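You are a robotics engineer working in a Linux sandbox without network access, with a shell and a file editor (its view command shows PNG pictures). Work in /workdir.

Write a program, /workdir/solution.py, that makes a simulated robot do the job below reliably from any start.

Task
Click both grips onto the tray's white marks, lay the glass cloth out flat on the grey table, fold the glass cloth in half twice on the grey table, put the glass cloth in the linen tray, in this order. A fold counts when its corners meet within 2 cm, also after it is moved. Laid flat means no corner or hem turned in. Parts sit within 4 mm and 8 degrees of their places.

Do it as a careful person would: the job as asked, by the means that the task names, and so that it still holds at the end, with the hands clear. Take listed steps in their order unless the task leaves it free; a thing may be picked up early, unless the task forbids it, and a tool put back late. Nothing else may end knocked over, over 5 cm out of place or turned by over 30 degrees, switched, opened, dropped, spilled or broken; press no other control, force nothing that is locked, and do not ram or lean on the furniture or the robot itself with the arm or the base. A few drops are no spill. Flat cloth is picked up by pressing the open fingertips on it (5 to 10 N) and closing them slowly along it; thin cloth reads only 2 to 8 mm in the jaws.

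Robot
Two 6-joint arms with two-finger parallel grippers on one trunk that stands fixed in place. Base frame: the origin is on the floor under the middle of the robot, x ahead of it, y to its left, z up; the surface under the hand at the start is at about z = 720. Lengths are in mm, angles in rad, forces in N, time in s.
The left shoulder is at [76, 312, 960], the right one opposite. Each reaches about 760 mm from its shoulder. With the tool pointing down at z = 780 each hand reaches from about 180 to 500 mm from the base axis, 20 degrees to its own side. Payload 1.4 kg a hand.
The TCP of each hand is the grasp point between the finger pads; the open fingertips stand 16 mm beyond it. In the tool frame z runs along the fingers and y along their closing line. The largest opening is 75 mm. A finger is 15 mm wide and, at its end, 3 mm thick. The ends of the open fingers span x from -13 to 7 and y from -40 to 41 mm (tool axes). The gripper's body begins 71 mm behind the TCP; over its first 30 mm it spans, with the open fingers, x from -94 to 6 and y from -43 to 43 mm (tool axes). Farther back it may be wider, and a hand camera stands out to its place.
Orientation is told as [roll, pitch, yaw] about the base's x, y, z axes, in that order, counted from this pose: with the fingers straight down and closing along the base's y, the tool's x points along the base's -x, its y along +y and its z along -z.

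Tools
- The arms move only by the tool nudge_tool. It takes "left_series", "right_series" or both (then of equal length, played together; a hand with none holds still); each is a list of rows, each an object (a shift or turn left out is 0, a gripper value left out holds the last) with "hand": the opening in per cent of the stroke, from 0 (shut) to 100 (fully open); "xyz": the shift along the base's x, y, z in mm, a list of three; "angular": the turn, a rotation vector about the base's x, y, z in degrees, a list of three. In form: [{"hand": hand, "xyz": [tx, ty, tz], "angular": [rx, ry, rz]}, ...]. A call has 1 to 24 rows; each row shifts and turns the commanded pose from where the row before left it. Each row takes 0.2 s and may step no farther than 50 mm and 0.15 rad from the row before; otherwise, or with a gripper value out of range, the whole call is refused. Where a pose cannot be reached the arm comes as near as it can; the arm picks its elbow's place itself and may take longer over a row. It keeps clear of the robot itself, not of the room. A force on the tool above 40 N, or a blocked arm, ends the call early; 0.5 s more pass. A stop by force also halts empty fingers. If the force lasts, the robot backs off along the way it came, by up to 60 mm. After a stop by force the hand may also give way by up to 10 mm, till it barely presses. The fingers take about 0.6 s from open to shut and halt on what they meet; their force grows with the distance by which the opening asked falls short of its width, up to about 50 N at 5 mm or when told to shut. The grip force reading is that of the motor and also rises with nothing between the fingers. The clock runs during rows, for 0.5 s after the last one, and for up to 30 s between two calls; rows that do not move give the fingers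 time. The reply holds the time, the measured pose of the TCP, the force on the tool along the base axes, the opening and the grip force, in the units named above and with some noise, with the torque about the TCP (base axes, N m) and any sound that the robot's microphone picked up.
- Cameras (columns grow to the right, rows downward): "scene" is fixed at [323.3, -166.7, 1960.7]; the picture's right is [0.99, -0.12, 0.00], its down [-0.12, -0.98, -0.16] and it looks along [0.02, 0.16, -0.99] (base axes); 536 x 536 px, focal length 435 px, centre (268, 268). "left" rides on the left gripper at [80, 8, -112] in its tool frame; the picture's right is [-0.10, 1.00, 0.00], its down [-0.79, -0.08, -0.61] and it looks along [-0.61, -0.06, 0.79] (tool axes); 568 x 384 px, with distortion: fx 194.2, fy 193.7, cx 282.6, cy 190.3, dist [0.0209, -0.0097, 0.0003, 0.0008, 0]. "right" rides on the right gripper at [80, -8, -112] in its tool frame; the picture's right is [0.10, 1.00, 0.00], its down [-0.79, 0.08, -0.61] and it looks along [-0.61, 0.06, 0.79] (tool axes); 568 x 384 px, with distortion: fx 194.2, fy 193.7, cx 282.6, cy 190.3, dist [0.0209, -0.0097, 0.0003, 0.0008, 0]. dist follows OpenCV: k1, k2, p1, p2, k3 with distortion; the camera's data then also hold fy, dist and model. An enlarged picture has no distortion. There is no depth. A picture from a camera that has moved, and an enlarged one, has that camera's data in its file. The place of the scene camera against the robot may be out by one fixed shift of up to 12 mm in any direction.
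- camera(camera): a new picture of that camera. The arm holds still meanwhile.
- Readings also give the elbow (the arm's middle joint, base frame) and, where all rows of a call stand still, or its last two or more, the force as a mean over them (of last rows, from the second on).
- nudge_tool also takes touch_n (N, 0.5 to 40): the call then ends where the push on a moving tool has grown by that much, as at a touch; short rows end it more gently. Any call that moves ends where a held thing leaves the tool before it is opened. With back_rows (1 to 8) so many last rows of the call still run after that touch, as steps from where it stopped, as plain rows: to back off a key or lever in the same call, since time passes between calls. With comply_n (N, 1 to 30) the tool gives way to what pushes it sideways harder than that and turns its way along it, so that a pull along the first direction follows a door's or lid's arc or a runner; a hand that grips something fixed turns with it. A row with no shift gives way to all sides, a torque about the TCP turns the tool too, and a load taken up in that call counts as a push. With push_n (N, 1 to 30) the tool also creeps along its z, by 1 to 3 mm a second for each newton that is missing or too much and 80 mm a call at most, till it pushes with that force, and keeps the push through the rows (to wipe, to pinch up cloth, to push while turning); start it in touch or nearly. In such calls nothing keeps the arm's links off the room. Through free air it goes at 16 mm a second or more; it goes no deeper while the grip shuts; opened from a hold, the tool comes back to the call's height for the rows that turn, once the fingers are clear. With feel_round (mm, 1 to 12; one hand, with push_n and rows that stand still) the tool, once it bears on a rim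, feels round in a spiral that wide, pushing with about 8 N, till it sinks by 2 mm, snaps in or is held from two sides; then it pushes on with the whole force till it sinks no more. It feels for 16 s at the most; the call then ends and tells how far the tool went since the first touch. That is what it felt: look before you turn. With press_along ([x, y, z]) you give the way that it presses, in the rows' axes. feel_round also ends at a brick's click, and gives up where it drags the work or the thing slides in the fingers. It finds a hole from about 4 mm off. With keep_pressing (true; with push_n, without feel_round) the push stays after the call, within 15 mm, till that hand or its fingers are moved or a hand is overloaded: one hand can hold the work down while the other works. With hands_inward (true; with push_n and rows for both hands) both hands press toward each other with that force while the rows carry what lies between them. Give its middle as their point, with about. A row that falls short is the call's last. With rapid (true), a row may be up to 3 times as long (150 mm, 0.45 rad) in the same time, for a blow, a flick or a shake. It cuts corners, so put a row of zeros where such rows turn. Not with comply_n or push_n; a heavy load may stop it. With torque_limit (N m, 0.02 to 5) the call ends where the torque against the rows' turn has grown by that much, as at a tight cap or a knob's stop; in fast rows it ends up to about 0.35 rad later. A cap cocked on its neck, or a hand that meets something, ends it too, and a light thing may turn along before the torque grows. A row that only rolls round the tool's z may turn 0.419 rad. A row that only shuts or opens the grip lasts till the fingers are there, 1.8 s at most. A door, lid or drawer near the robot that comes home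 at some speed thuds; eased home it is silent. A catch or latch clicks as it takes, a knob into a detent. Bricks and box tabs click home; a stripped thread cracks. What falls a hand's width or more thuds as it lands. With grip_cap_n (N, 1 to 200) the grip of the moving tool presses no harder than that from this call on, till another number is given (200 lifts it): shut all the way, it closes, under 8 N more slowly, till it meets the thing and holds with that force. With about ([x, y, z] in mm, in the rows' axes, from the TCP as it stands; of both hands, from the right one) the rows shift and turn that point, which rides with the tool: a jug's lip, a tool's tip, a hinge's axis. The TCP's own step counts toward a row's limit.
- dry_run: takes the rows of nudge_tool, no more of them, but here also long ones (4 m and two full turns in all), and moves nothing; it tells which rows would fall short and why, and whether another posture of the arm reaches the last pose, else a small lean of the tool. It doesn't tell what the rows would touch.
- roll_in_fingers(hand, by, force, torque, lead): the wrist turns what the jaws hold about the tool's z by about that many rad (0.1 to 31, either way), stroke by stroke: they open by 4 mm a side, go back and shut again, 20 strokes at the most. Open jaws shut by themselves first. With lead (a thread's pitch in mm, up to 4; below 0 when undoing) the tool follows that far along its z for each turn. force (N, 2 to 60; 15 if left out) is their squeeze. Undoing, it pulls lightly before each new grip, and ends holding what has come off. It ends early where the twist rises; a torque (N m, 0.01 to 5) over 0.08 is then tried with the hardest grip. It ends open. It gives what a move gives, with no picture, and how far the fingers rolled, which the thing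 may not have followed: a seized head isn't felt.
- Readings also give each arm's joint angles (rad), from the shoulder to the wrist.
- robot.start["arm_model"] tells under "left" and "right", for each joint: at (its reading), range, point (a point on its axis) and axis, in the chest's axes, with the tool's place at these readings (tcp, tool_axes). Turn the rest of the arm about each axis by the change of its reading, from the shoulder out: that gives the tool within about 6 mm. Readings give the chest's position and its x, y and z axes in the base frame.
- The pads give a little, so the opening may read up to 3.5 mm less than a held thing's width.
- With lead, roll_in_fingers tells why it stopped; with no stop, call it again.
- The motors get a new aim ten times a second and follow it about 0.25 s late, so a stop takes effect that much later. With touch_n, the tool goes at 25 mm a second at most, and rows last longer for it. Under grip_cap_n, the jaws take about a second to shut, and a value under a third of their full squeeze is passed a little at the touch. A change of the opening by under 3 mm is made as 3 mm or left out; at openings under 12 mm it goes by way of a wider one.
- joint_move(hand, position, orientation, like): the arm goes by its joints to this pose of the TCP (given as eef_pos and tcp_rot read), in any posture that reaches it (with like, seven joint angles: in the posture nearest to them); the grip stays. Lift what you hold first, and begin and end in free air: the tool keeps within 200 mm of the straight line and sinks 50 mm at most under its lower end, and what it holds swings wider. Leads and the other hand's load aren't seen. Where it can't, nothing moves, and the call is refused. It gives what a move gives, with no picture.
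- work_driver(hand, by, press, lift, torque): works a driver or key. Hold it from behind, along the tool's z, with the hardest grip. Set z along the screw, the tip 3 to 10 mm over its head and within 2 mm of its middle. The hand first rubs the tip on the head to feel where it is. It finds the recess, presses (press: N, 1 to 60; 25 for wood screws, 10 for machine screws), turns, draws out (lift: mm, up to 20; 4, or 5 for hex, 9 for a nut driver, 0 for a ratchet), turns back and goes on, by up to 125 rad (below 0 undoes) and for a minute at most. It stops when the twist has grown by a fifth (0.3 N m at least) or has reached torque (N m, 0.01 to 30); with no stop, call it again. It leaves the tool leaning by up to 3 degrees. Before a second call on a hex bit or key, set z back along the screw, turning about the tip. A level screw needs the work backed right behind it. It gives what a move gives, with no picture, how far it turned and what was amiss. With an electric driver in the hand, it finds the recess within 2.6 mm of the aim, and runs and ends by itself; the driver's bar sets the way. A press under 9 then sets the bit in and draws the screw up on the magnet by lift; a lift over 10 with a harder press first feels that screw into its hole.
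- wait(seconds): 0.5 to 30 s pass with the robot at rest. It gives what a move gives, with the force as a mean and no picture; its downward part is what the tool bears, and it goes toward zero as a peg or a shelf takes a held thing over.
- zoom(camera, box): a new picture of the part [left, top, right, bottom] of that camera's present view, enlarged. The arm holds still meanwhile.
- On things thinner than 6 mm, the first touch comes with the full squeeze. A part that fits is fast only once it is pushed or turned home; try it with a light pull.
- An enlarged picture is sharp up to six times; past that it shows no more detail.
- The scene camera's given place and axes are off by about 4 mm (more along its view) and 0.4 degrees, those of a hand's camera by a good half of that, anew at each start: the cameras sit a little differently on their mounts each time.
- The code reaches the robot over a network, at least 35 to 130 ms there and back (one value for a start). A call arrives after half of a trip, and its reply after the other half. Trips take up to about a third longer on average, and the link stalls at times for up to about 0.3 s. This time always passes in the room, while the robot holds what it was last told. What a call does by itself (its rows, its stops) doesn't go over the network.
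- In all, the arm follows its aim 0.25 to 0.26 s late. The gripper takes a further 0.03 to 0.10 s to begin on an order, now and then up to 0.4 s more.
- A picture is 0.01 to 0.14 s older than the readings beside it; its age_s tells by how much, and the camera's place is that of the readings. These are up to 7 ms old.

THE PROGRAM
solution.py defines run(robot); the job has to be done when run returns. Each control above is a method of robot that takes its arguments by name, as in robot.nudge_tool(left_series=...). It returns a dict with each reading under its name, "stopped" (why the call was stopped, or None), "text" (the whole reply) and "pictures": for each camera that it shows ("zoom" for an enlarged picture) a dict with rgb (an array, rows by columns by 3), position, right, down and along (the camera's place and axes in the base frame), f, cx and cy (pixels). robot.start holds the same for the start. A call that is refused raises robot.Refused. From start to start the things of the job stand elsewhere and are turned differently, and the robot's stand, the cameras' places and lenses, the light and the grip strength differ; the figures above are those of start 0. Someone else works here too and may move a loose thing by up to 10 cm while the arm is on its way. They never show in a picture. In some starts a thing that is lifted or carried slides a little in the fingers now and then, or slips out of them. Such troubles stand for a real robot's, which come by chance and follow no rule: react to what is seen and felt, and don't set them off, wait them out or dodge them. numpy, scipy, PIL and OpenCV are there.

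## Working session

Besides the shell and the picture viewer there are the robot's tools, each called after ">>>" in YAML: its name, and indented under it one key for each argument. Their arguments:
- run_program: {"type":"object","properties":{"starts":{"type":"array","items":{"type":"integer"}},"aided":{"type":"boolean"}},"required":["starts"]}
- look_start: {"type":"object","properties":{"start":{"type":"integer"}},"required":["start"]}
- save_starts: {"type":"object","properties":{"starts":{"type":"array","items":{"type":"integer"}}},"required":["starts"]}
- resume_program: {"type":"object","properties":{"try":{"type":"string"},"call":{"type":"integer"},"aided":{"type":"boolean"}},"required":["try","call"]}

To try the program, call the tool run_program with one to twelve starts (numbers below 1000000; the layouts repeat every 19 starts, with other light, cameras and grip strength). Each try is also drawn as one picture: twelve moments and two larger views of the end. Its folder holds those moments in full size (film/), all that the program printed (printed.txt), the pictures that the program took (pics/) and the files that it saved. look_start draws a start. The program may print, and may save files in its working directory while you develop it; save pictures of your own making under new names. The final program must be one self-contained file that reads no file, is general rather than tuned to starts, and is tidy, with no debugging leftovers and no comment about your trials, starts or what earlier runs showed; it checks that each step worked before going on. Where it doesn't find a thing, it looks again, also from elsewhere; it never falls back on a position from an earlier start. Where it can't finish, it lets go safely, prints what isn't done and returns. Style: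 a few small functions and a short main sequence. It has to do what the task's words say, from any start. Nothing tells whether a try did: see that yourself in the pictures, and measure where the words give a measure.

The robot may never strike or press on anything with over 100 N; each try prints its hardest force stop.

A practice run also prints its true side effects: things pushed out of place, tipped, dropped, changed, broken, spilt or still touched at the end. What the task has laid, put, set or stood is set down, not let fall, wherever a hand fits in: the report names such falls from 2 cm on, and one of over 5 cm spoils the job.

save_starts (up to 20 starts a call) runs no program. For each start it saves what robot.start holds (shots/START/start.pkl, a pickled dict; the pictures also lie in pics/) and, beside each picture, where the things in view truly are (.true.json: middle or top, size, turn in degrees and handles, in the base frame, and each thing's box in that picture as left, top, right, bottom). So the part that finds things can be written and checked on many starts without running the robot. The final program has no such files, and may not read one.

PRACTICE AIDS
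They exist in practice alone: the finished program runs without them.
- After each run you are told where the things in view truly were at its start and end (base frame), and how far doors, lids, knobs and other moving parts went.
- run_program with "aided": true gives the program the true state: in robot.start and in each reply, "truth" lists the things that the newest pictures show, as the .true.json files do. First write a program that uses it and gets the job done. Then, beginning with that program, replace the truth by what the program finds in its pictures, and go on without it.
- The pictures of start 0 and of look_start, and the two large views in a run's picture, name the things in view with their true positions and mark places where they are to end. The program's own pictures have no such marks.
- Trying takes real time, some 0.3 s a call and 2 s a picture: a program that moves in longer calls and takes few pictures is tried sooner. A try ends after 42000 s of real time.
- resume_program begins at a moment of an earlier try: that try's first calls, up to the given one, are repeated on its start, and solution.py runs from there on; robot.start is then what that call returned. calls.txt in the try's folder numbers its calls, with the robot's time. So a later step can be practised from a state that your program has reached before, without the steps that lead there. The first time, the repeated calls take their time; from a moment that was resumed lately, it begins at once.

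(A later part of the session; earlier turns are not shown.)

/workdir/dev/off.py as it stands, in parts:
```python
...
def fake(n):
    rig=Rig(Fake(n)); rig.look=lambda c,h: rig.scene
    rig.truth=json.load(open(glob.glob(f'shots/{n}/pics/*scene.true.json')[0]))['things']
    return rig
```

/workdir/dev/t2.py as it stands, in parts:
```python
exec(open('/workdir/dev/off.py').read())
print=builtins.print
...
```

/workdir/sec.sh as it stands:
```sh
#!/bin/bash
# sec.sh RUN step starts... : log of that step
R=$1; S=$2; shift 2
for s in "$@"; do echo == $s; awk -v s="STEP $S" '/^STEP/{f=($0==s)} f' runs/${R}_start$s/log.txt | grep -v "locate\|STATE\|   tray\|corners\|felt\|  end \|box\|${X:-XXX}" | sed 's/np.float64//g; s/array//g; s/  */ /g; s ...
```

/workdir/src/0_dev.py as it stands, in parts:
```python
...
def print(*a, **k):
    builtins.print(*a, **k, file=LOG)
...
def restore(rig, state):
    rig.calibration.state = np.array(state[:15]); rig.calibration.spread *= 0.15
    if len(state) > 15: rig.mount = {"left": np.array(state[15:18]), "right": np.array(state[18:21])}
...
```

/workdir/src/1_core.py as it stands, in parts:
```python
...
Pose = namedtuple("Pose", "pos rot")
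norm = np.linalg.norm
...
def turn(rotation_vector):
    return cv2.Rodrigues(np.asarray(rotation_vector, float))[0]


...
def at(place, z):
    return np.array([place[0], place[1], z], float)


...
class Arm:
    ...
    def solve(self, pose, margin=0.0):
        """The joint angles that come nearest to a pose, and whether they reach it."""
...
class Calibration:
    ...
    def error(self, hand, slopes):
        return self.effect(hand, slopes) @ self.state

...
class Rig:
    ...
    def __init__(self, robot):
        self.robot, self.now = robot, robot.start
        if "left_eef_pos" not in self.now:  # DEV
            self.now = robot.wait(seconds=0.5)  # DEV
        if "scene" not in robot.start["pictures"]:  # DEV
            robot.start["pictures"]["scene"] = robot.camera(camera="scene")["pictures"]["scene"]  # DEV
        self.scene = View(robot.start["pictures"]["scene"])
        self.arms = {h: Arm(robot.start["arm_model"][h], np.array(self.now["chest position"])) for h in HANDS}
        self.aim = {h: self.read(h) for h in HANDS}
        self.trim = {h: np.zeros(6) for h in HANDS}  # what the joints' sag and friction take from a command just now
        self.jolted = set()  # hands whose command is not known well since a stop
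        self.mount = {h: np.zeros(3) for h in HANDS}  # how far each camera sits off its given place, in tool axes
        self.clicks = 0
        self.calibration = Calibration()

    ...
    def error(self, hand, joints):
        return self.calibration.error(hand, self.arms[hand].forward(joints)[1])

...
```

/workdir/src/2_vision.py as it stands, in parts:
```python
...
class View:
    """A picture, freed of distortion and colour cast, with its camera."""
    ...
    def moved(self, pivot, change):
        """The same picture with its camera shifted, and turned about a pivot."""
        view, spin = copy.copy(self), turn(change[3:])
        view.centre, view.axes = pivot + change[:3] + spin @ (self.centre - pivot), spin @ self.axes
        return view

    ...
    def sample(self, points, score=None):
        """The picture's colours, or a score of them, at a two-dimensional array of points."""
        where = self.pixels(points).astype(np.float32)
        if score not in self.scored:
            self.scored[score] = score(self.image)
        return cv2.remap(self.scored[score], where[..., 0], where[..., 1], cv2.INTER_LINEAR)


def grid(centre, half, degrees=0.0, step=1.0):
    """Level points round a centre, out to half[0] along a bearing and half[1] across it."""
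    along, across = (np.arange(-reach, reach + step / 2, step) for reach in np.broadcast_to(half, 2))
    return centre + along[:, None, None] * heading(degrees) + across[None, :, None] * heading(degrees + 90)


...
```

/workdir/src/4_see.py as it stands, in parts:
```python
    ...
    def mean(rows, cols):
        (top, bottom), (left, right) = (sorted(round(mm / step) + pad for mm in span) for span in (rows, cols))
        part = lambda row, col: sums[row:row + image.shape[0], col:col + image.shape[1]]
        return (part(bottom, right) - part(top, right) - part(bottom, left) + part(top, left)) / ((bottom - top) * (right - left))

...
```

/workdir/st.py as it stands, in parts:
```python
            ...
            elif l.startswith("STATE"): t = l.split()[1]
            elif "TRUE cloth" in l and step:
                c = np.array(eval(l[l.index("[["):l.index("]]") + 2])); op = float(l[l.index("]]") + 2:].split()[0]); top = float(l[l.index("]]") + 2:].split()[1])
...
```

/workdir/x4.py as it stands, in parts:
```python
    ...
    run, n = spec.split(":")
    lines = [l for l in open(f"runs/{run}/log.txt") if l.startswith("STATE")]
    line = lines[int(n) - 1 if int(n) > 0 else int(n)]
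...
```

```bash
cd /workdir; ./sec.sh 156 fold2 40 47 52 54; grep -n "" runs/156_start54/calls.txt | sed -n 325,360p | cut -c1-150; cat dev/off.py; cat mk.sh
```

```text
== 40
STEP fold2
 peek pressed [[431, -306, 737]] c0 [360 179 722] 0-3 [ 8 495 0] 1-2 [ 13 495 0] 0-1 [-8 2 1] 3-2 [-3 2 1]
 peek gathered [[430, -302, 738]] c0 [357 168 722] 0-3 [ 0 493 0] 1-2 [ 5 494 0] 0-1 [-8 1 1] 3-2 [-3 2 1]
 shut [([1. , 1.8, 3.2])]
 peek pinched [4.2] [[430, -305, 758]] c0 [357 168 722] 0-3 [ -7 490 -2] 1-2 [ -4 491 0] 0-1 [-8 1 1] 3-2 [-5 2 3]
 aside -15.9 20
 holding right [423.8 95.2 796.5] 0 5
 at -66 excess 8.0 stripe 8.4
 aside -1.2 20
 holding right [425.3 107.2 796.5] 0 5
 at -54 excess 2.0 stripe 8.4
 aside 1.8 20
 holding right [429.7 113.1 754.5] 0 5
 peek opened [[431, 113, 759]] c0 [357 168 722] 0-3 [ 0 62 -19] 1-2 [ 2 68 -7] 0-1 [-8 1 1] 3-2 [-6 7 13]
 holding right [430.3 148.1 752.5] 7 10
 holding right [430.4 154.1 771.5] 7 10
 holding right [430.4 154.1 806.5] 7 15
 T [[357, 171, 722], [366, 170, 721], [364, 160, 738], [361, 165, 735]] 0.26 740.0  [ 9.1 19.8 6.6 14.9 20.6 15.7] {}
== 47
STEP fold2
 peek pressed [[433, -417, 737]] c0 [353 69 723] 0-3 [ 2 489 -3] 1-2 [ 3 495 0] 0-1 [-6 -1 2] 3-2 [-5 5 5]
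 peek gathered [[434, -415, 737]] c0 [352 56 722] 0-3 [ -4 489 -2] 1-2 [ -3 495 0] 0-1 [-6 -1 1] 3-2 [-5 5 3]
 shut [([2.9, 2.4, 3.4])]
 peek pinched [3.9] [[431, -415, 755]] c0 [352 46 722] 0-3 [-15 476 -19] 1-2 [ -6 487 0] 0-1 [-6 -2 1] 3-2 [ 3 9 20]
 aside -7.1 20
 at -66 excess 14.0 stripe 6.0
 aside -5.3 20
 at -45 excess -1.0 stripe 6.0
 aside 6.4 20
 peek opened [[435, 3, 755]] c0 [352 46 723] 0-3 [-23 11 -27] 1-2 [-17 85 -6] 0-1 [-6 -2 2] 3-2 [ 0 72 23]
 T [[352, 46, 723], [358, 48, 721], [364, 41, 727], [371, 45, 726]] 0.26 743.0  [ 6.6 11. 8.1 19.3 13.6 14.2] {}
== 52
STEP fold2
 peek pressed [[440, -377, 737]] c0 [341 116 722] 0-3 [-11 491 -3] 1-2 [ -8 496 0] 0-1 [-9 4 1] 3-2 [-6 9 4]
 peek gathered [[441, -372, 738]] c0 [340 107 722] 0-3 [-16 491 1] 1-2 [-15 496 0] 0-1 [-9 4 1] 3-2 [-8 9 0]
 shut [([2.8, 2.2, 3.7])]
 peek pinched [4.5] [[441, -376, 758]] c0 [340 96 722] 0-3 [-20 485 -6] 1-2 [-23 484 0] 0-1 [-9 4 1] 3-2 [-12 3 7]
 aside -10.1 20
 at -66 excess 14.0 stripe 1.1
 aside -6.6 20
 at -45 excess 0.0 stripe 1.1
 aside -1.2 20
 peek opened [[424, 43, 760]] c0 [341 97 722] 0-3 [-11 61 -20] 1-2 [-8 66 -7] 0-1 [-9 5 1] 3-2 [-6 10 14]
 T [[341, 97, 722], [350, 92, 721], [356, 82, 741], [351, 83, 737]] 0.26 742.0  [10.3 23.2 6.5 22.8 28.5 18.4] {}
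== 54
STEP fold2
 peek pressed [[436, -273, 737]] c0 [351 207 722] 0-3 [ 3 495 -1] 1-2 [ 10 495 0] 0-1 [-8 4 1] 3-2 [-1 4 2]
 peek gathered [[436, -269, 737]] c0 [349 197 723] 0-3 [ -2 494 0] 1-2 [ 5 495 0] 0-1 [-8 3 2] 3-2 [-1 4 2]
 shut [([1.9, 2.8, 2.5])]
 peek pinched [6.2] [[435, -272, 755]] c0 [350 194 723] 0-3 [ -2 493 -7] 1-2 [ 3 492 -4] 0-1 [-8 3 2] 3-2 [-3 2 5]
 aside -16.1 20
 holding right [426.7 126.2 796.5] 7 5
 at -66 excess 17.0 stripe 4.6
 aside -4.1 20
 holding right [425. 151.7 796.5] 7 10
 at -40 excess 2.0 stripe 4.6
 aside -1.9 10
 holding right [424. 157.7 754.5] 7 10
 peek opened [[425, 157, 755]] c0 [350 194 723] 0-3 [-22 29 -38] 1-2 [-20 79 -6] 0-1 [-8 3 2] 3-2 [-6 53 34]
 holding right [424.6 192.7 752.5] 14 15
 holding right [424.7 198.7 771.5] 14 15
 holding right [424.7 198.7 806.5] 14 20
 T [[351, 206, 723], [359, 202, 721], [374, 203, 735], [370, 204, 733]] 0.27 739.0  [ 9.2 20.5 4.6 21.6 26.1 16.4] {}
325:325 311.2 s nudge_tool
326:326 311.9 s nudge_tool
327:327 312.0 s camera
328:328 312.7 s nudge_tool
329:329 313.5 s nudge_tool
330:330 315.4 s nudge_tool
331:331 316.4 s nudge_tool
332:332 316.4 s zoom
333:333 316.5 s camera
334:334 317.4 s nudge_tool
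335:335 320.4 s nudge_tool
336:336 320.5 s zoom
337:337 320.5 s camera
338:338 322.1 s nudge_tool
339:339 327.6 s nudge_tool
340:340 328.6 s nudge_tool
341:341 328.6 s zoom
342:342 328.7 s camera
343:343 328.8 s zoom
344:344 332.5 s nudge_tool
345:345 334.5 s nudge_tool
346:346 334.5 s camera
347:347 336.8 s nudge_tool
348:348 336.9 s zoom
349:349 336.9 s camera
350:350 338.0 s nudge_tool
351:351 338.1 s zoom
352:352 338.1 s camera
353:353 338.2 s camera
354:354 339.7 s nudge_tool
355:355 345.8 s nudge_tool
356:356 345.9 s zoom
357:357 345.9 s camera
358:358 350.0 s nudge_tool
359:359 350.9 s nudge_tool
360:360 353.9 s nudge_tool
# offline helper: load the sources with a fake robot made from a saved start
import sys,pickle,json,glob,builtins,os
os.chdir('/workdir')
for f in ('1_core','0_dev','2_vision','3_tray','4_see','5_cloth','6_main'): exec(open(f'src/{f}.py').read())
def save(*a): pass
class Fake:
    def __init__(s,n): s.start=pickle.load(open(f'shots/{n}/start.pkl','rb'))
def fake(n):
    rig=Rig(Fake(n)); rig.look=lambda c,h: rig.scene
    rig.truth=json.load(open(glob.glob(f'shots/{n}/pics/*scene.true.json')[0]))['things']
    return rig
#!/bin/bash
cat "$@" > /workdir/solution.py; python3 -m py_compile /workdir/solution.py && echo built; date
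```

```bash
cd /workdir; ls runs/156_start54/pics | sed -n 1,400p | awk 'NR%2==0' | tr '\n' ' '; cat mont.py; ls runs/156_start54 | tr '\n' ' '
```

```text
000_left.png 000_right.png 000_scene.png 003_zoom.png 004_zoom.png 005_zoom.png 006_zoom.png 010_left.png 026_zoom.png 028_zoom.png 029_zoom.png 032_left.png 035_left.png 044_left.png 046_left.png 050_left.png 060_zoom.png 061_zoom.png 065_left.png 080_zoom.png 081_zoom.png 082_zoom.png 085_left.png 088_left.png 097_left.png 099_left.png 106_left.png 119_zoom.png 120_zoom.png 121_zoom.png 122_zoom.png 123_zoom.png 127_left.png 128_left.png 131_left.png 132_left.png 138_right.png 139_right.png 143_right.png 144_right.png 147_zoom.png 148_zoom.png 152_left.png 167_zoom.png 168_zoom.png 169_zoom.png 170_zoom.png 171_zoom.png 172_zoom.png 177_right.png 188_zoom.png 189_right.png 194_zoom.png 195_zoom.png 196_zoom.png 197_zoom.png 203_right.png 206_right.png 213_zoom.png 214_right.png 218_zoom.png 219_right.png 223_zoom.png 224_right.png 231_left.png 235_left.png 245_zoom.png 246_left.png 249_zoom.png 250_left.png 255_zoom.png 256_left.png 265_zoom.png 266_left.png 276_zoom.png 277_zoom.png 278_left.png 282_zoom.png 283_zoom.png 284_zoom.png 285_zoom.png 289_left.png 290_right.png 292_left.png 293_right.png 298_left.png 307_zoom.png 308_left.png 312_zoom.png 313_left.png 317_zoom.png 318_left.png 319_left.png 324_right.png 330_zoom.png 331_right.png 334_zoom.png 335_right.png 339_zoom.png 340_right.png 341_right.png 343_zoom.png 344_left.png 351_zoom.png 352_zoom.png 353_zoom.png 354_zoom.png 357_right.png 359_right.png 364_right.png 369_zoom.png 370_right.png 373_zoom.png 374_right.png 379_zoom.png 380_right.png 381_zoom.png 384_right.png 386_zoom.png 387_right.png 389_zoom.png 390_right.png 391_right.png 394_zoom.png 395_right.png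 400_zoom.png 401_zoom.png 402_zoom.png 403_zoom.png 404_zoom.png 407_left.png 409_left.png 418_zoom.png 419_left.png 422_zoom.png 423_left.png 426_zoom.png 427_zoom.png 428_zoom.png 429_zoom.png 430_zoom.png 433_left.png 435_left.png 447_zoom.png 448_zoom.png 449_zoom.png 450_zoom.png 453_left.png 455_left.png 461_zoom.png 462_left.png 464_zoom.png 465_left.png 468_zoom.png 469_left.png 473_zoom.png 474_left.png 478_zoom.png 479_left.png 484_zoom.png 489_zoom.png 495_zoom.png 500_zoom.png 505_zoom.png import sys,cv2,numpy as np,os
# usage: mont.py out cols width files...
out,cols,w=sys.argv[1],int(sys.argv[2]),int(sys.argv[3])
ims=[]
for f in sys.argv[4:]:
    im=cv2.imread(f)
    s=w/im.shape[1]
    im=cv2.resize(im,None,fx=s,fy=s,interpolation=cv2.INTER_AREA if s<1 else cv2.INTER_CUBIC)
    cv2.putText(im,os.path.basename(f)[:-4],(4,16),0,0.5,(0,0,255),1)
    ims.append(im[:,:w])
rows=[]
for i in range(0,len(ims),cols):
    r=ims[i:i+cols]; h=max(x.shape[0] for x in r)
    row=np.zeros((h,w*cols,3),np.uint8)
    for j,x in enumerate(r): row[:x.shape[0],j*w:j*w+x.shape[1]]=x
    rows.append(row)
cv2.imwrite(out,np.vstack(rows))
calls.txt d001_loc_left.png d002_loc_left.png d003_loc_left.png d004_loc_left.png d005_loc_left.png d006_loc_left.png d007_loc_left.png d008_loc_left.png d009_loc_left.png d010_loc_left.png d011_loc_left.png d012_loc_left.png d013_loc_right.png d014_loc_right.png d015_loc_left.png d016_cloth.png d017_close.png d018_peek.png d019_cloth.png d020_close.png d021_close.png d022_peek.png d023_peek.png d024_peek.png d025_close.png d026_close.png d027_peek.png d028_peek.png d029_peek.png d030_peek.png d031_peek.png d032_peek.png d033_cloth.png d034_loc_left.png d035_loc_right.png d036_loc_left.png d037_loc_right.png d038_peek.png d039_peek.png d040_peek.png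 d041_peek.png d042_peek.png d043_peek.png d044_peek.png d045_cloth.png d046_loc_right.png d047_loc_right.png d048_peek.png d049_peek.png d050_peek.png d051_peek.png d052_cloth.png d053_loc_left.png d054_loc_left.png d055_peek.png d056_peek.png d057_cloth.png d058_loc_left.png d059_loc_left.png d060_cloth.png d061_loc_left.png d062_loc_left.png d063_peek.png d064_peek.png d065_peek.png d066_peek.png d067_peek.png film film.png log.txt pics printed.txt solution.py 
```

```bash
cd /workdir; for s in 40 47 52 54; do ls runs/156_start$s/pics/*right.png | tail -6 | tr '\n' ' '; echo; done; python3 mont.py m.png 4 480 $(for s in 40 47 52 54; do ls runs/156_start$s/pics/*right.png | tail -3;  ls runs/156_start$s/d*cloth.png | sed -n 5p; done)
```

```text
runs/156_start40/pics/351_right.png runs/156_start40/pics/357_right.png runs/156_start40/pics/361_right.png runs/156_start40/pics/364_right.png runs/156_start40/pics/367_right.png runs/156_start40/pics/371_right.png 
runs/156_start47/pics/353_right.png runs/156_start47/pics/358_right.png runs/156_start47/pics/363_right.png runs/156_start47/pics/366_right.png runs/156_start47/pics/369_right.png runs/156_start47/pics/373_right.png 
runs/156_start52/pics/397_right.png runs/156_start52/pics/402_right.png runs/156_start52/pics/406_right.png runs/156_start52/pics/410_right.png runs/156_start52/pics/413_right.png runs/156_start52/pics/417_right.png 
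runs/156_start54/pics/380_right.png runs/156_start54/pics/384_right.png runs/156_start54/pics/387_right.png runs/156_start54/pics/390_right.png runs/156_start54/pics/391_right.png runs/156_start54/pics/395_right.png 
```

View /workdir/m.png

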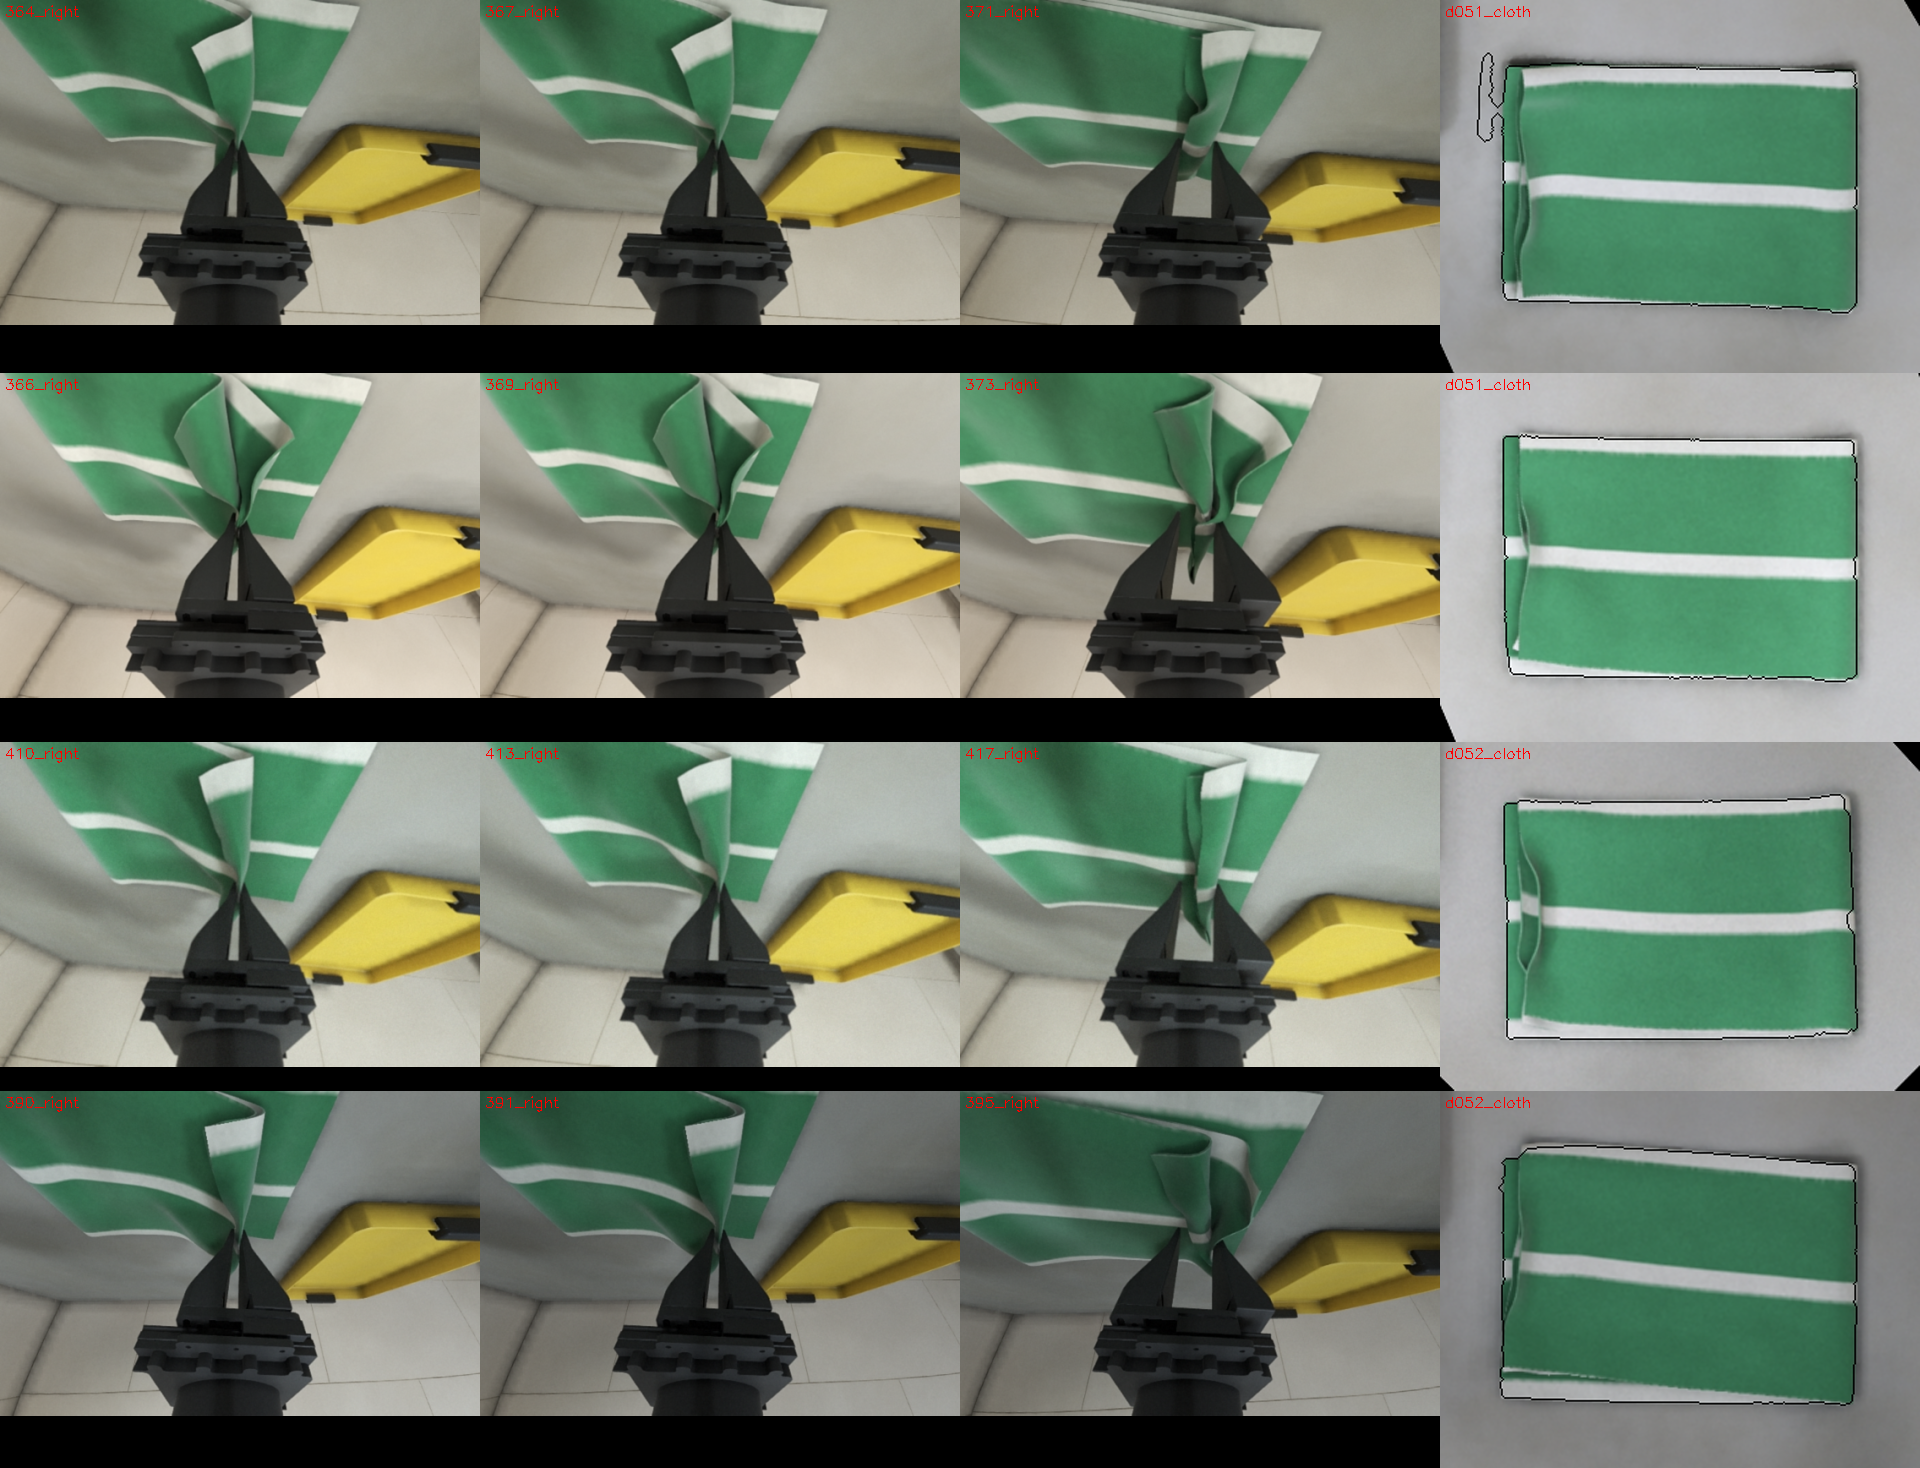

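```bash
cd /workdir; ./st.py 156 148 | cut -c1-900; ./sec.sh 156 stow 40 47 52 54 | grep -v holding
```

```text
156_start40 t 412.7 grips ; spread 0.41 h63 ; spread w2.1 w2.1 0.99 h8 ; fold1 w2.1 w2.7 [-8,2,1][-4,2,1] 8/5 ; fold2 w4.2 [-4,6,-13][2,10,-17] 15/20|9/7|21/16 ; uncurl [-2,6,-3][1,3,-7] 7/8|8/6|10/8 ; slide [-3,3,-9][2,-2,-15] 10/15|10/6|15/13 ; stow w3.9 !the tray is not in sight. !the tray is not in sight. !the tray is not in sight. !the tray is not in sight. !the tray is not in sight. ?
156_start45 t 987.7 grips ; spread 0.4 h64 ; spread w2.2 w2.2 0.99 h7 ; spread w2.3 w2.2 0.99 h7 ; spread w1.9 w2.2 0.99 h7 ; spread w2.6 w2.2 0.98 h7 ; spread w2.2 w2.0 1.0 h7 ; spread w2.8 w2.2 0.99 h8 ; spread w2.8 w2.5 0.97 h19 ; spread w2.6 w2.3 0.98 h7 ; spread w2.2 w2.2 1.0 h7 ; spread w2.8 w2.2 1.0 h7 ; spread w2.8 w2.2 ?
156_start47 t 441.9 grips ; spread 0.42 h55 ; spread w2.2 w2.7 0.98 h12 ; fold1 w2.2 w2.5 [-6,-1,2][-5,5,5] 6/9 ; fold2 w3.9 [-19,1,-3][-6,7,-6] 19/11|7/8|14/14 ; uncurl [-17,2,-2][-5,9,-4] 17/11|5/9|13/13 ; slide [-17,2,-2][-5,6,-7] 17/10|6/8|12/13 ; stow w5.2 [2,14,-2][7,-2,-5] 14/9|6/12|5/12 ; home [2,15,-2][8,-1,-4] 15/9|6/12|5/13
156_start52 t 539.1 grips ; spread 0.42 h61 ; spread w2.2 w2.6 0.99 h10 ; fold1 w2.2 w2.2 [-9,4,1][-7,9,4] 10/12 ; fold2 w4.5 [-10,14,-15][-6,10,-20] 23/23|10/6|28/18 ; uncurl [-7,8,-2][-5,1,-7] 11/9|11/7|16/4 ; slide [-7,9,-6][-5,1,-10] 13/11|11/7|18/7 ; stow w3.5 !the fingers do not hold all four layers. [-6,8,-6][-6,2,-10] 12/12|9/7|17/7 ; stow w3.5 !the fingers do not hold all four layers. [-5,8,-5][-6,3,-9] 11/11|8/7|16/6 ; stow w3.5 !the fingers do not hold all four layers. [-5,8,-4][-6,2,-9] 10/11|8/6|15/6 ; stow w3.2 !the fingers do not hold all four layers. [-5,9,-3][-6,2,-9] 11/11|8/6|15/5 ; stow w3.5 !the fingers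 do not hold all four layers. [-5,9,-4][-7,2,-9] 11/12|8/6|15/7 ; stow w3.8 ?
156_start54 t 398.3 grips ; spread 0.4 h58 ; spread w2.0 w2.2 0.98 h8 ; fold1 w2.2 w2.0 [-8,4,1][-1,4,2] 9/5 ; fold2 w6.2 [-19,2,-10][-15,-1,-14] 22/21|9/5|26/16 ; uncurl [-19,-2,-8][-16,-4,-11] 21/20|7/3|24/17 ; slide [-20,-4,-8][-15,-6,-12] 22/20|8/2|24/18 ; stow w4.0 !the tray is not in sight. !the tray is not in sight. !the tray is not in sight. !the tray is not in sight. !the tray is not in sight. ?
156_start59 t 173.7 grips ; spread !no two corners lie open. ?
148_start48 t 514.5 grips ; spread 0.41 h63 ; spread w2.5 w2.8 0.99 h13 ; fold1 w1.6 w2.2 [-6,7,2][-8,7,1] 9/11 ; fold2 w6.8 [-7,11,-19][-11,9,-20] 23/25|9/12|30/22 ; uncurl [-4,2,-4][-8,-4,-12] 6/15|10/13|18/8 ; slide [-4,1,-5][-9,-3,-12] 6/15|9/13|19/9 ; stow !stopped in row 12 (right hand): the arm was b [-1,1,-5][-10,2,-11] 5/15|7/12|16/9 ; stow !stopped in row 12 (right hand): the force on [-2,1,-6][-11,0,-11] 6/16|7/10|15/10 ; slide [-3,1,-6][-10,-1,-11] 7/15|7/9|15/10 ; stow !stopped in row 13 (right hand): the force on [-3,1,-4][-11,-2,-10] 5/15|6/9|14/8 ; slide [-3,1,-5][-11,-3,-10] 6/15|7/9|14/9 ; stow !the fingers do not hold all four layers. ?
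148_start49 t 547.1 grips ; spread 0.41 h64 ; spread w0.0 !the corner is no longer there. 0.44 h61 ; spread w2.2 w2.0 0.98 h9 ; fold1 w2.2 w2.2 [-10,0,2][-3,2,3] 10/5 ; fold2 w4.4 [0,5,-12][4,10,-16] 13/19|9/7|18/17 ; uncurl [1,3,-3][5,4,-8] 4/10|9/6|8/12 ; slide [1,2,-3][5,4,-8] 4/10|9/6|8/11 ; stow !the fingers do not hold all four layers. [5,2,-3][4,7,-8] 6/11|3/7|9/9 ; stow !the packet's end would not rise. [3,2,-4][3,6,-8] 5/10|3/5|9/8 ; slide [2,3,-4][2,6,-9] 5/11|3/5|10/7 ; stow !stopped in row 1 (right hand): the force on t [2,3,-2][1,3,-8] 4/9|3/5|7/6 ; slide ?
148_start50 t 359.7 grips ; spread 0.42 h54 ; spread w2.6 w2.6 0.99 h8 ; fold1 w2.2 w2.2 [-9,1,1][-8,6,1] 9/10 ; fold2 w3.6 !a stripe is not in sight. [-18,8,-16][5,66,-11] 25/67|9/61|68/21 ; uncurl [-15,3,-5][0,4,-5] 16/6|9/9|12/10 ; slide [-15,4,-6][0,5,-6] 17/8|9/8|12/11 ; stow [15,9,-8][-47,-74,-3] 19/88|98/12|17/82
148_start51 t 390.2 grips ; spread 0.4 h64 ; spread w2.3 w2.6 0.97 h8 ; fold1 w1.3 w2.6 [-11,0,1][-10,7,0] 11/12 ; fold2 w4.0 !a stripe is not in sight. [-12,-11,-9][-5,-6,-11] 19/13|11/6|20/14 ; uncurl [-13,-14,-4][-5,-16,-7] 20/18|12/4|23/17 ; slide [-14,-13,-7][-6,-14,-9] 20/18|12/4|23/17 ; stow !a place is out of reach. [8,35,2][82,-61,5] 36/102|122/10|41/102
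148_start52 t 459.4 grips ; spread 0.43 h62 ; spread w2.2 w2.2 !stopped in row 2 (right hand): the force on t 0.97 h15 ; spread w2.2 w2.2 0.97 h7 ; fold1 w2.2 w2.2 !stopped in row 11 (right hand): the force on [-60,40,0][-65,16,3] 72/67 ; fold2 !stopped in row 3 (right hand): the arm was bl [87,460,-3][82,436,0] 468/444|72/67|477/445 ; fold2 w5.8 [-12,4,-15][39,-33,-23] 20/56|70/14|30/61 ; uncurl [-10,4,-2][41,-38,-4] 11/56|74/9|18/64 ; slide [-11,3,-2][44,-33,-4] 12/55|73/9|18/62 ; stow !a place is out of reach. [-10,80,1][46,93,-7] 81/104|61/9|89/99
148_start53 t 393.3 grips ; spread 0.41 h62 ; spread w2.7 w2.7 0.98 h8 ; fold1 w2.3 w2.7 [-10,0,1][-4,2,2] 10/5 ; fold2 w4.9 [2,10,-19][8,14,-20] 22/26|9/4|24/25 ; uncurl [4,5,-1][9,9,-4] 6/13|9/6|9/14 ; slide [4,4,-1][10,8,-6] 6/14|9/6|9/14 ; stow [11,-10,0][-26,-18,-4] 15/32|37/4|15/31
148_start54 t 230.7 grips ; spread 0.4 h65 ; spread w2.2 w2.2 0.98 h9 ; fold1 w2.3 w0.0 w0.0 w0.0 !the cloth's middle would not be pinched. [-291,27,0][-333,28,2] 292/334
148_start55 t 347.1 grips ; spread 0.41 h63 ; spread w2.5 w2.5 0.98 h7 ; fold1 w2.2 w2.2 [-7,0,2][-8,2,3] 7/9 ; fold2 w4.2 [5,-2,-1][2,4,-12] 5/13|6/15|12/11 ; uncurl [6,-1,-2][3,1,-5] 6/6|7/11|6/14 ; slide [6,-1,-2][3,2,-5] 6/6|7/11|7/14 ; stow !the fingers do not hold all four layers. [4,0,-2][-3,-1,-7] 4/8|6/14|11/11 ; stow !the hand camera does not see things where the ?
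== 40
STEP stow
 lean 10
 peek under [[343, 463, 728]] c0 [268 493 714] 0-3 [-3 3 -9] 1-2 [ 2 -2 -15] 0-1 [-9 3 2] 3-2 [-4 -2 -4]
 peek up [[345, 465, 760]] c0 [269 495 723] 0-3 [-2 5 -4] 1-2 [ 3 2 -13] 0-1 [-9 3 6] 3-2 [-4 0 -3]
 peek shut 3.9 [[340, 481, 743]] c0 [273 496 730] 0-3 [ -1 8 -10] 1-2 [ 4 8 -23] 0-1 [-8 2 9] 3-2 [-3 2 -4]
 peek hang [[473, 355, 987]] c0 [471 438 981] 0-3 [37 17 14] 1-2 [62 14 13] 0-1 [-21 10 1] 3-2 [4 7 0]
 peek low [[701, 353, 759]] c0 [716 437 764] 0-3 [ 9 -3 7] 1-2 [21 -8 -3] 0-1 [-7 9 5] 3-2 [ 5 4 -5]
Looking again: the tray is not in sight.
Looking again: the tray is not in sight.
Looking again: the tray is not in sight.
Looking again: the tray is not in sight.
Looking again: the tray is not in sight.
== 47
STEP stow
 lean 10
 peek under [[335, 361, 727]] c0 [265 393 717] 0-3 [-17 2 -2] 1-2 [-5 6 -7] 0-1 [-5 0 3] 3-2 [ 7 4 -2]
 peek up [[336, 361, 762]] c0 [267 394 727] 0-3 [-15 3 -2] 1-2 [-5 7 -4] 0-1 [-3 -1 3] 3-2 [7 3 1]
 peek shut 5.2 [[332, 376, 743]] c0 [272 394 728] 0-3 [-15 6 -6] 1-2 [-4 4 -4] 0-1 [-2 0 1] 3-2 [ 9 -2 3]
 peek hang [[468, 250, 987]] c0 [473 329 986] 0-3 [ 8 15 0] 1-2 [21 0 -1] 0-1 [-6 4 -2] 3-2 [ 7 -11 -3]
 peek low [[697, 246, 759]] c0 [712 326 762] 0-3 [ 8 16 -1] 1-2 [14 -2 -2] 0-1 [-2 4 -1] 3-2 [ 4 -14 -2]
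 T [[746, 325, 729], [749, 321, 726], [742, 323, 731], [744, 311, 731]] 0.25 742.0  [ 5.8 8.8 12.2 14.3 4.9 12.2] {}
== 52
STEP stow
 lean 10
 peek under [[337, 401, 727]] c0 [255 440 722] 0-3 [-7 9 -6] 1-2 [ -5 1 -10] 0-1 [-8 7 1] 3-2 [-6 -1 -3]
 peek up [[338, 400, 762]] c0 [256 439 726] 0-3 [-6 8 -2] 1-2 [ -5 1 -10] 0-1 [-7 6 5] 3-2 [-6 -1 -3]
 peek shut 3.5 [[334, 416, 744]] c0 [259 438 735] 0-3 [-6 8 1] 1-2 [ -4 5 -12] 0-1 [-7 4 8] 3-2 [-5 1 -5]
Looking again: the fingers do not hold all four layers.
 T [[256, 440, 722], [262, 433, 721], [268, 431, 731], [262, 432, 728]] 0.26 738.0  [ 9.3 11.8 6.8 11.7 17.5 7.1] {}
STEP stow
 lean 10
 peek under [[337, 400, 726]] c0 [256 440 722] 0-3 [-6 8 -6] 1-2 [ -6 2 -10] 0-1 [-6 7 1] 3-2 [-6 1 -3]
 peek up [[338, 400, 761]] c0 [257 440 725] 0-3 [-5 8 -3] 1-2 [ -5 3 -10] 0-1 [-6 6 4] 3-2 [-6 1 -3]
 peek shut 3.5 [[334, 415, 742]] c0 [261 438 736] 0-3 [-5 7 2] 1-2 [ -5 5 -10] 0-1 [-5 4 8] 3-2 [-5 2 -4]
Looking again: the fingers do not hold all four layers.
 T [[257, 440, 722], [262, 434, 721], [268, 431, 730], [262, 432, 727]] 0.26 737.0  [ 7.9 11.2 6.8 10.7 16.3 6.3] {}
STEP stow
 lean 10
 peek under [[337, 400, 728]] c0 [257 440 722] 0-3 [-5 8 -5] 1-2 [-6 3 -9] 0-1 [-5 6 1] 3-2 [-6 1 -3]
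 peek up [[338, 400, 763]] c0 [257 440 723] 0-3 [-6 8 -5] 1-2 [ -6 3 -10] 0-1 [-5 6 2] 3-2 [-5 1 -3]
 peek shut 3.5 [[333, 415, 744]] c0 [260 439 731] 0-3 [-5 8 -1] 1-2 [ -4 5 -15] 0-1 [-5 5 7] 3-2 [-4 2 -7]
Looking again: the fingers do not hold all four layers.
 T [[257, 440, 723], [261, 433, 721], [267, 431, 730], [262, 432, 727]] 0.26 738.0  [ 8.3 11. 5.9 10.2 15.2 6.2] {}
STEP stow
 lean 10
 peek under [[337, 401, 727]] c0 [257 440 723] 0-3 [-5 8 -4] 1-2 [-6 2 -9] 0-1 [-4 7 2] 3-2 [-5 1 -3]
 peek up [[338, 402, 763]] c0 [257 440 723] 0-3 [-5 8 -4] 1-2 [ -5 3 -10] 0-1 [-5 6 2] 3-2 [-5 1 -4]
 peek shut 3.2 [[333, 417, 745]] c0 [259 440 727] 0-3 [-6 9 -3] 1-2 [ -6 5 -15] 0-1 [-4 6 6] 3-2 [-4 2 -6]
Looking again: the fingers do not hold all four layers.
 T [[257, 440, 723], [261, 433, 721], [267, 431, 730], [262, 431, 726]] 0.27 737.0  [ 8.3 11. 6.4 10.7 15.2 5.5] {}
STEP stow
 lean 10
 peek under [[337, 400, 727]] c0 [257 440 723] 0-3 [-5 9 -3] 1-2 [-6 2 -9] 0-1 [-4 7 2] 3-2 [-5 0 -4]
 peek up [[337, 400, 763]] c0 [257 440 723] 0-3 [-5 9 -4] 1-2 [-6 2 -9] 0-1 [-4 7 2] 3-2 [-5 0 -3]
 peek shut 3.5 [[332, 415, 743]] c0 [260 439 733] 0-3 [-5 9 -2] 1-2 [ -5 5 -14] 0-1 [-4 5 8] 3-2 [-4 1 -4]
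Looking again: the fingers do not hold all four layers.
 T [[257, 440, 723], [260, 433, 721], [267, 431, 730], [262, 431, 727]] 0.26 737.0  [ 7.9 11.6 5.8 11. 15.2 6.6] {}
STEP stow
 lean 10
 peek under [[336, 399, 727]] c0 [257 440 723] 0-3 [-5 9 -4] 1-2 [-7 2 -9] 0-1 [-3 7 2] 3-2 [-5 0 -3]
 peek up [[338, 400, 762]] c0 [257 440 723] 0-3 [-5 9 -5] 1-2 [ -6 2 -10] 0-1 [-4 7 2] 3-2 [-5 0 -3]
 peek shut 3.8 [[333, 414, 743]] c0 [260 440 728] 0-3 [-5 9 -3] 1-2 [ -6 4 -15] 0-1 [-3 6 5] 3-2 [-4 1 -7]
 peek hang [[467, 285, 988]] c0 [450 377 986] 0-3 [4 5 6] 1-2 [30 10 -2] 0-1 [-19 2 5] 3-2 [ 7 7 -3]
 peek low [[695, 280, 759]] c0 [707 369 768] 0-3 [5 3 5] 1-2 [19 5 -7] 0-1 [-6 1 10] 3-2 [ 8 3 -2]
== 54
STEP stow
 lean 20
 peek under [[339, 517, 726]] c0 [254 538 722] 0-3 [-20 -4 -8] 1-2 [-15 -6 -12] 0-1 [-7 3 3] 3-2 [-2 1 -1]
 peek up [[340, 517, 762]] c0 [255 539 725] 0-3 [-19 -1 -8] 1-2 [-15 -4 -14] 0-1 [-6 4 4] 3-2 [-2 1 -2]
 peek shut 4.0 [[338, 533, 745]] c0 [261 541 730] 0-3 [-17 3 -11] 1-2 [-15 0 -24] 0-1 [-5 3 9] 3-2 [-3 0 -4]
 peek hang [[472, 398, 992]] c0 [454 481 989] 0-3 [16 30 0] 1-2 [43 39 -1] 0-1 [-15 1 1] 3-2 [12 10 0]
 peek low [[699, 399, 762]] c0 [710 484 770] 0-3 [16 17 6] 1-2 [45 13 18] 0-1 [-14 8 1] 3-2 [15 4 13]
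Looking again: the tray is not in sight.
Looking again: the tray is not in sight.
Looking again: the tray is not in sight.
Looking again: the tray is not in sight.
Looking again: the tray is not in sight.
```

```bash
cd /workdir; cat runs/156_start54/pics/395_right.json | head -c 900; echo; cat > dev/pic.py <<'E'
# offline: a hand picture of a run, placed with the calibration of a STATE line
exec(open('/workdir/dev/off.py').read())
def load(path):
    p=json.load(open(path[:-4]+'.json')); p['rgb']=cv2.imread(path)[:,:,::-1].copy()
    return p
def state_of(run,n):
    l=[l for l in open(f'runs/{run}/log.txt') if l.startswith('STATE')][n-1]
    return eval(l[l.index('['):l.rindex(']')+1])
def hand_view(run,num,hand,state):
    rig=fake(int(run.split('start')[1])); restore(rig,state)
    v=View(load(f'runs/{run}/pics/{num:03d}_{hand}.png'))
    s=1 if hand=='left' else -1
    cam=np.array([[-0.10*s,1,0],[-0.79,-0.08*s,-0.61],[-0.61,-0.06*s,0.79]]).T
    u,_,vt=np.linalg.svd(v.axes@cam.T); rot=u@vt
    read=Pose(v.centre-rot@[80,8*s,-112],rot)
    j=rig.arms[hand].solve(read)[0]; e=rig.error(hand,j)
    v=v.moved(read.pos,np.r_[read.rot@rig.mount[hand],0,0,0]).moved(read.pos,e)
    return v,Pose(read.pos+e[:3],turn(e[3:])@read.rot)
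E
cat > dev/t4.py <<'E'
exec(open('/workdir/dev/pic.py').read())
import re
ims=[]
for run in ['156_start40','156_start47','156_start52','156_start54','148_start48','148_start49','148_start53','148_start55']:
    L=open(f'runs/{run}/log.txt').read().split('\n')
    k=[i for i,l in enumerate(L) if l=='STEP fold2'][0]
    n=len([l for l in L[:k] if l.startswith('STATE')])
    st=state_of(run,n+1)
    op=[l for l in L[k:] if 'peek opened' in l][0]; pos=np.array(eval(op[op.index('[['):op.index(']]')+2]))[0]
    T=[l for l in L[k:] if 'TRUE cloth' in l][1]; c=np.array(eval(T[T.index('[['):T.index(']]')+2]))
    best=None
    for f in sorted(glob.glob(f'runs/{run}/pics/*_right.png'))[-25:]:
        num=int(os.path.basename(f)[:3]); 
        if abs(json.load(open(f[:-4]+'.json'))['position'][1]-pos[1])>60: continue
        v,p=hand_view(run,num,'right',st)
        if norm(p.pos-pos)<3: best=(v,p,num)
    v,p,num=best
    pts=grid(at(p.pos+(0,-50,0),725),(110,150),0,0.5)
    im=v.sample(pts)[::-1,::-1].copy(); ims.append(f'/tmp/o{len(ims)}.png'); cv2.imwrite(ims[-1],np.clip(im[:,:,::-1],0,255).astype(np.uint8))
    out=[]
    for back in (-130,-110,-90,-70,-50,-35,30,40,50):
        try:
            pts=grid(at(p.pos+(0,back,0),725 if back<0 else 722),(35,4),0,0.25)
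            g=(v.sample(pts,greenness)>0).mean(1)>0.5; e=np.nonzero(g[:-1]&~g[1:])[0]
            out.append(round(e[0]/4-35,1))
        except IndexError: out.append(None)
    print(run,num,[float(o) if o is not None else None for o in out],'c3-c0',c[3]-c[0],'c2-c1',c[2]-c[1])
os.system('python3 mont.py m.png 4 480 '+' '.join(ims))
E
python3 dev/t4.py; cat log.txt | tail -8
```

```text
{"position": [321.0, 131.8, 823.5], "right": [-0.0509, 0.9967, 0.0639], "down": [0.492, -0.0307, 0.87], "along": [0.8691, 0.0756, -0.4888], "f": 194.2, "cx": 282.6, "cy": 190.3, "fy": 193.7, "dist": [0.0209, -0.0097, 0.0003, 0.0008, 0], "model": "radial", "age_s": 0.044}
156_start40 371 [-9.5, -8.0, -6.0, -5.8, -5.5, -4.5, 11.8, 12.8, 13.0] c3-c0 [ 2 -6  3] c2-c1 [-1 -3  7]
156_start47 373 [-27.2, -25.8, -24.0, -22.2, -20.5, -19.0, 31.8, -2.8, -2.2] c3-c0 [17 -2  2] c2-c1 [ 5 -9  4]
156_start52 417 [-17.5, -16.0, -13.5, -11.8, -9.8, -8.5, -1.5, -1.2, -1.5] c3-c0 [ 7 -8  2] c2-c1 [ 5 -1  7]
156_start54 395 [-19.5, -16.8, -13.2, -9.5, -5.8, -2.8, None, None, -28.5] c3-c0 [19  2  8] c2-c1 [16  4 11]
148_start48 255 [5.8, 6.0, 6.2, 7.2, 8.2, 9.0, 15.0, 15.5, 15.5] c3-c0 [ 4 -2  4] c2-c1 [ 8  4 12]
148_start49 299 [-15.5, -13.5, -12.5, -11.0, -10.5, -10.2, 7.0, 7.8, 8.0] c3-c0 [-1 -3  3] c2-c1 [-5 -4  8]
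148_start53 276 [-12.2, -12.2, -12.2, -12.0, -11.8, -11.2, 6.2, 6.5, 6.5] c3-c0 [-4 -5  1] c2-c1 [-9 -9  4]
148_start55 257 [0.5, 0.5, 0.8, 0.5, 0.5, 0.8, 15.2, 16.0, 15.8] c3-c0 [-6  1  2] c2-c1 [-3 -1  5]cat: log.txt: No such file or directory
```

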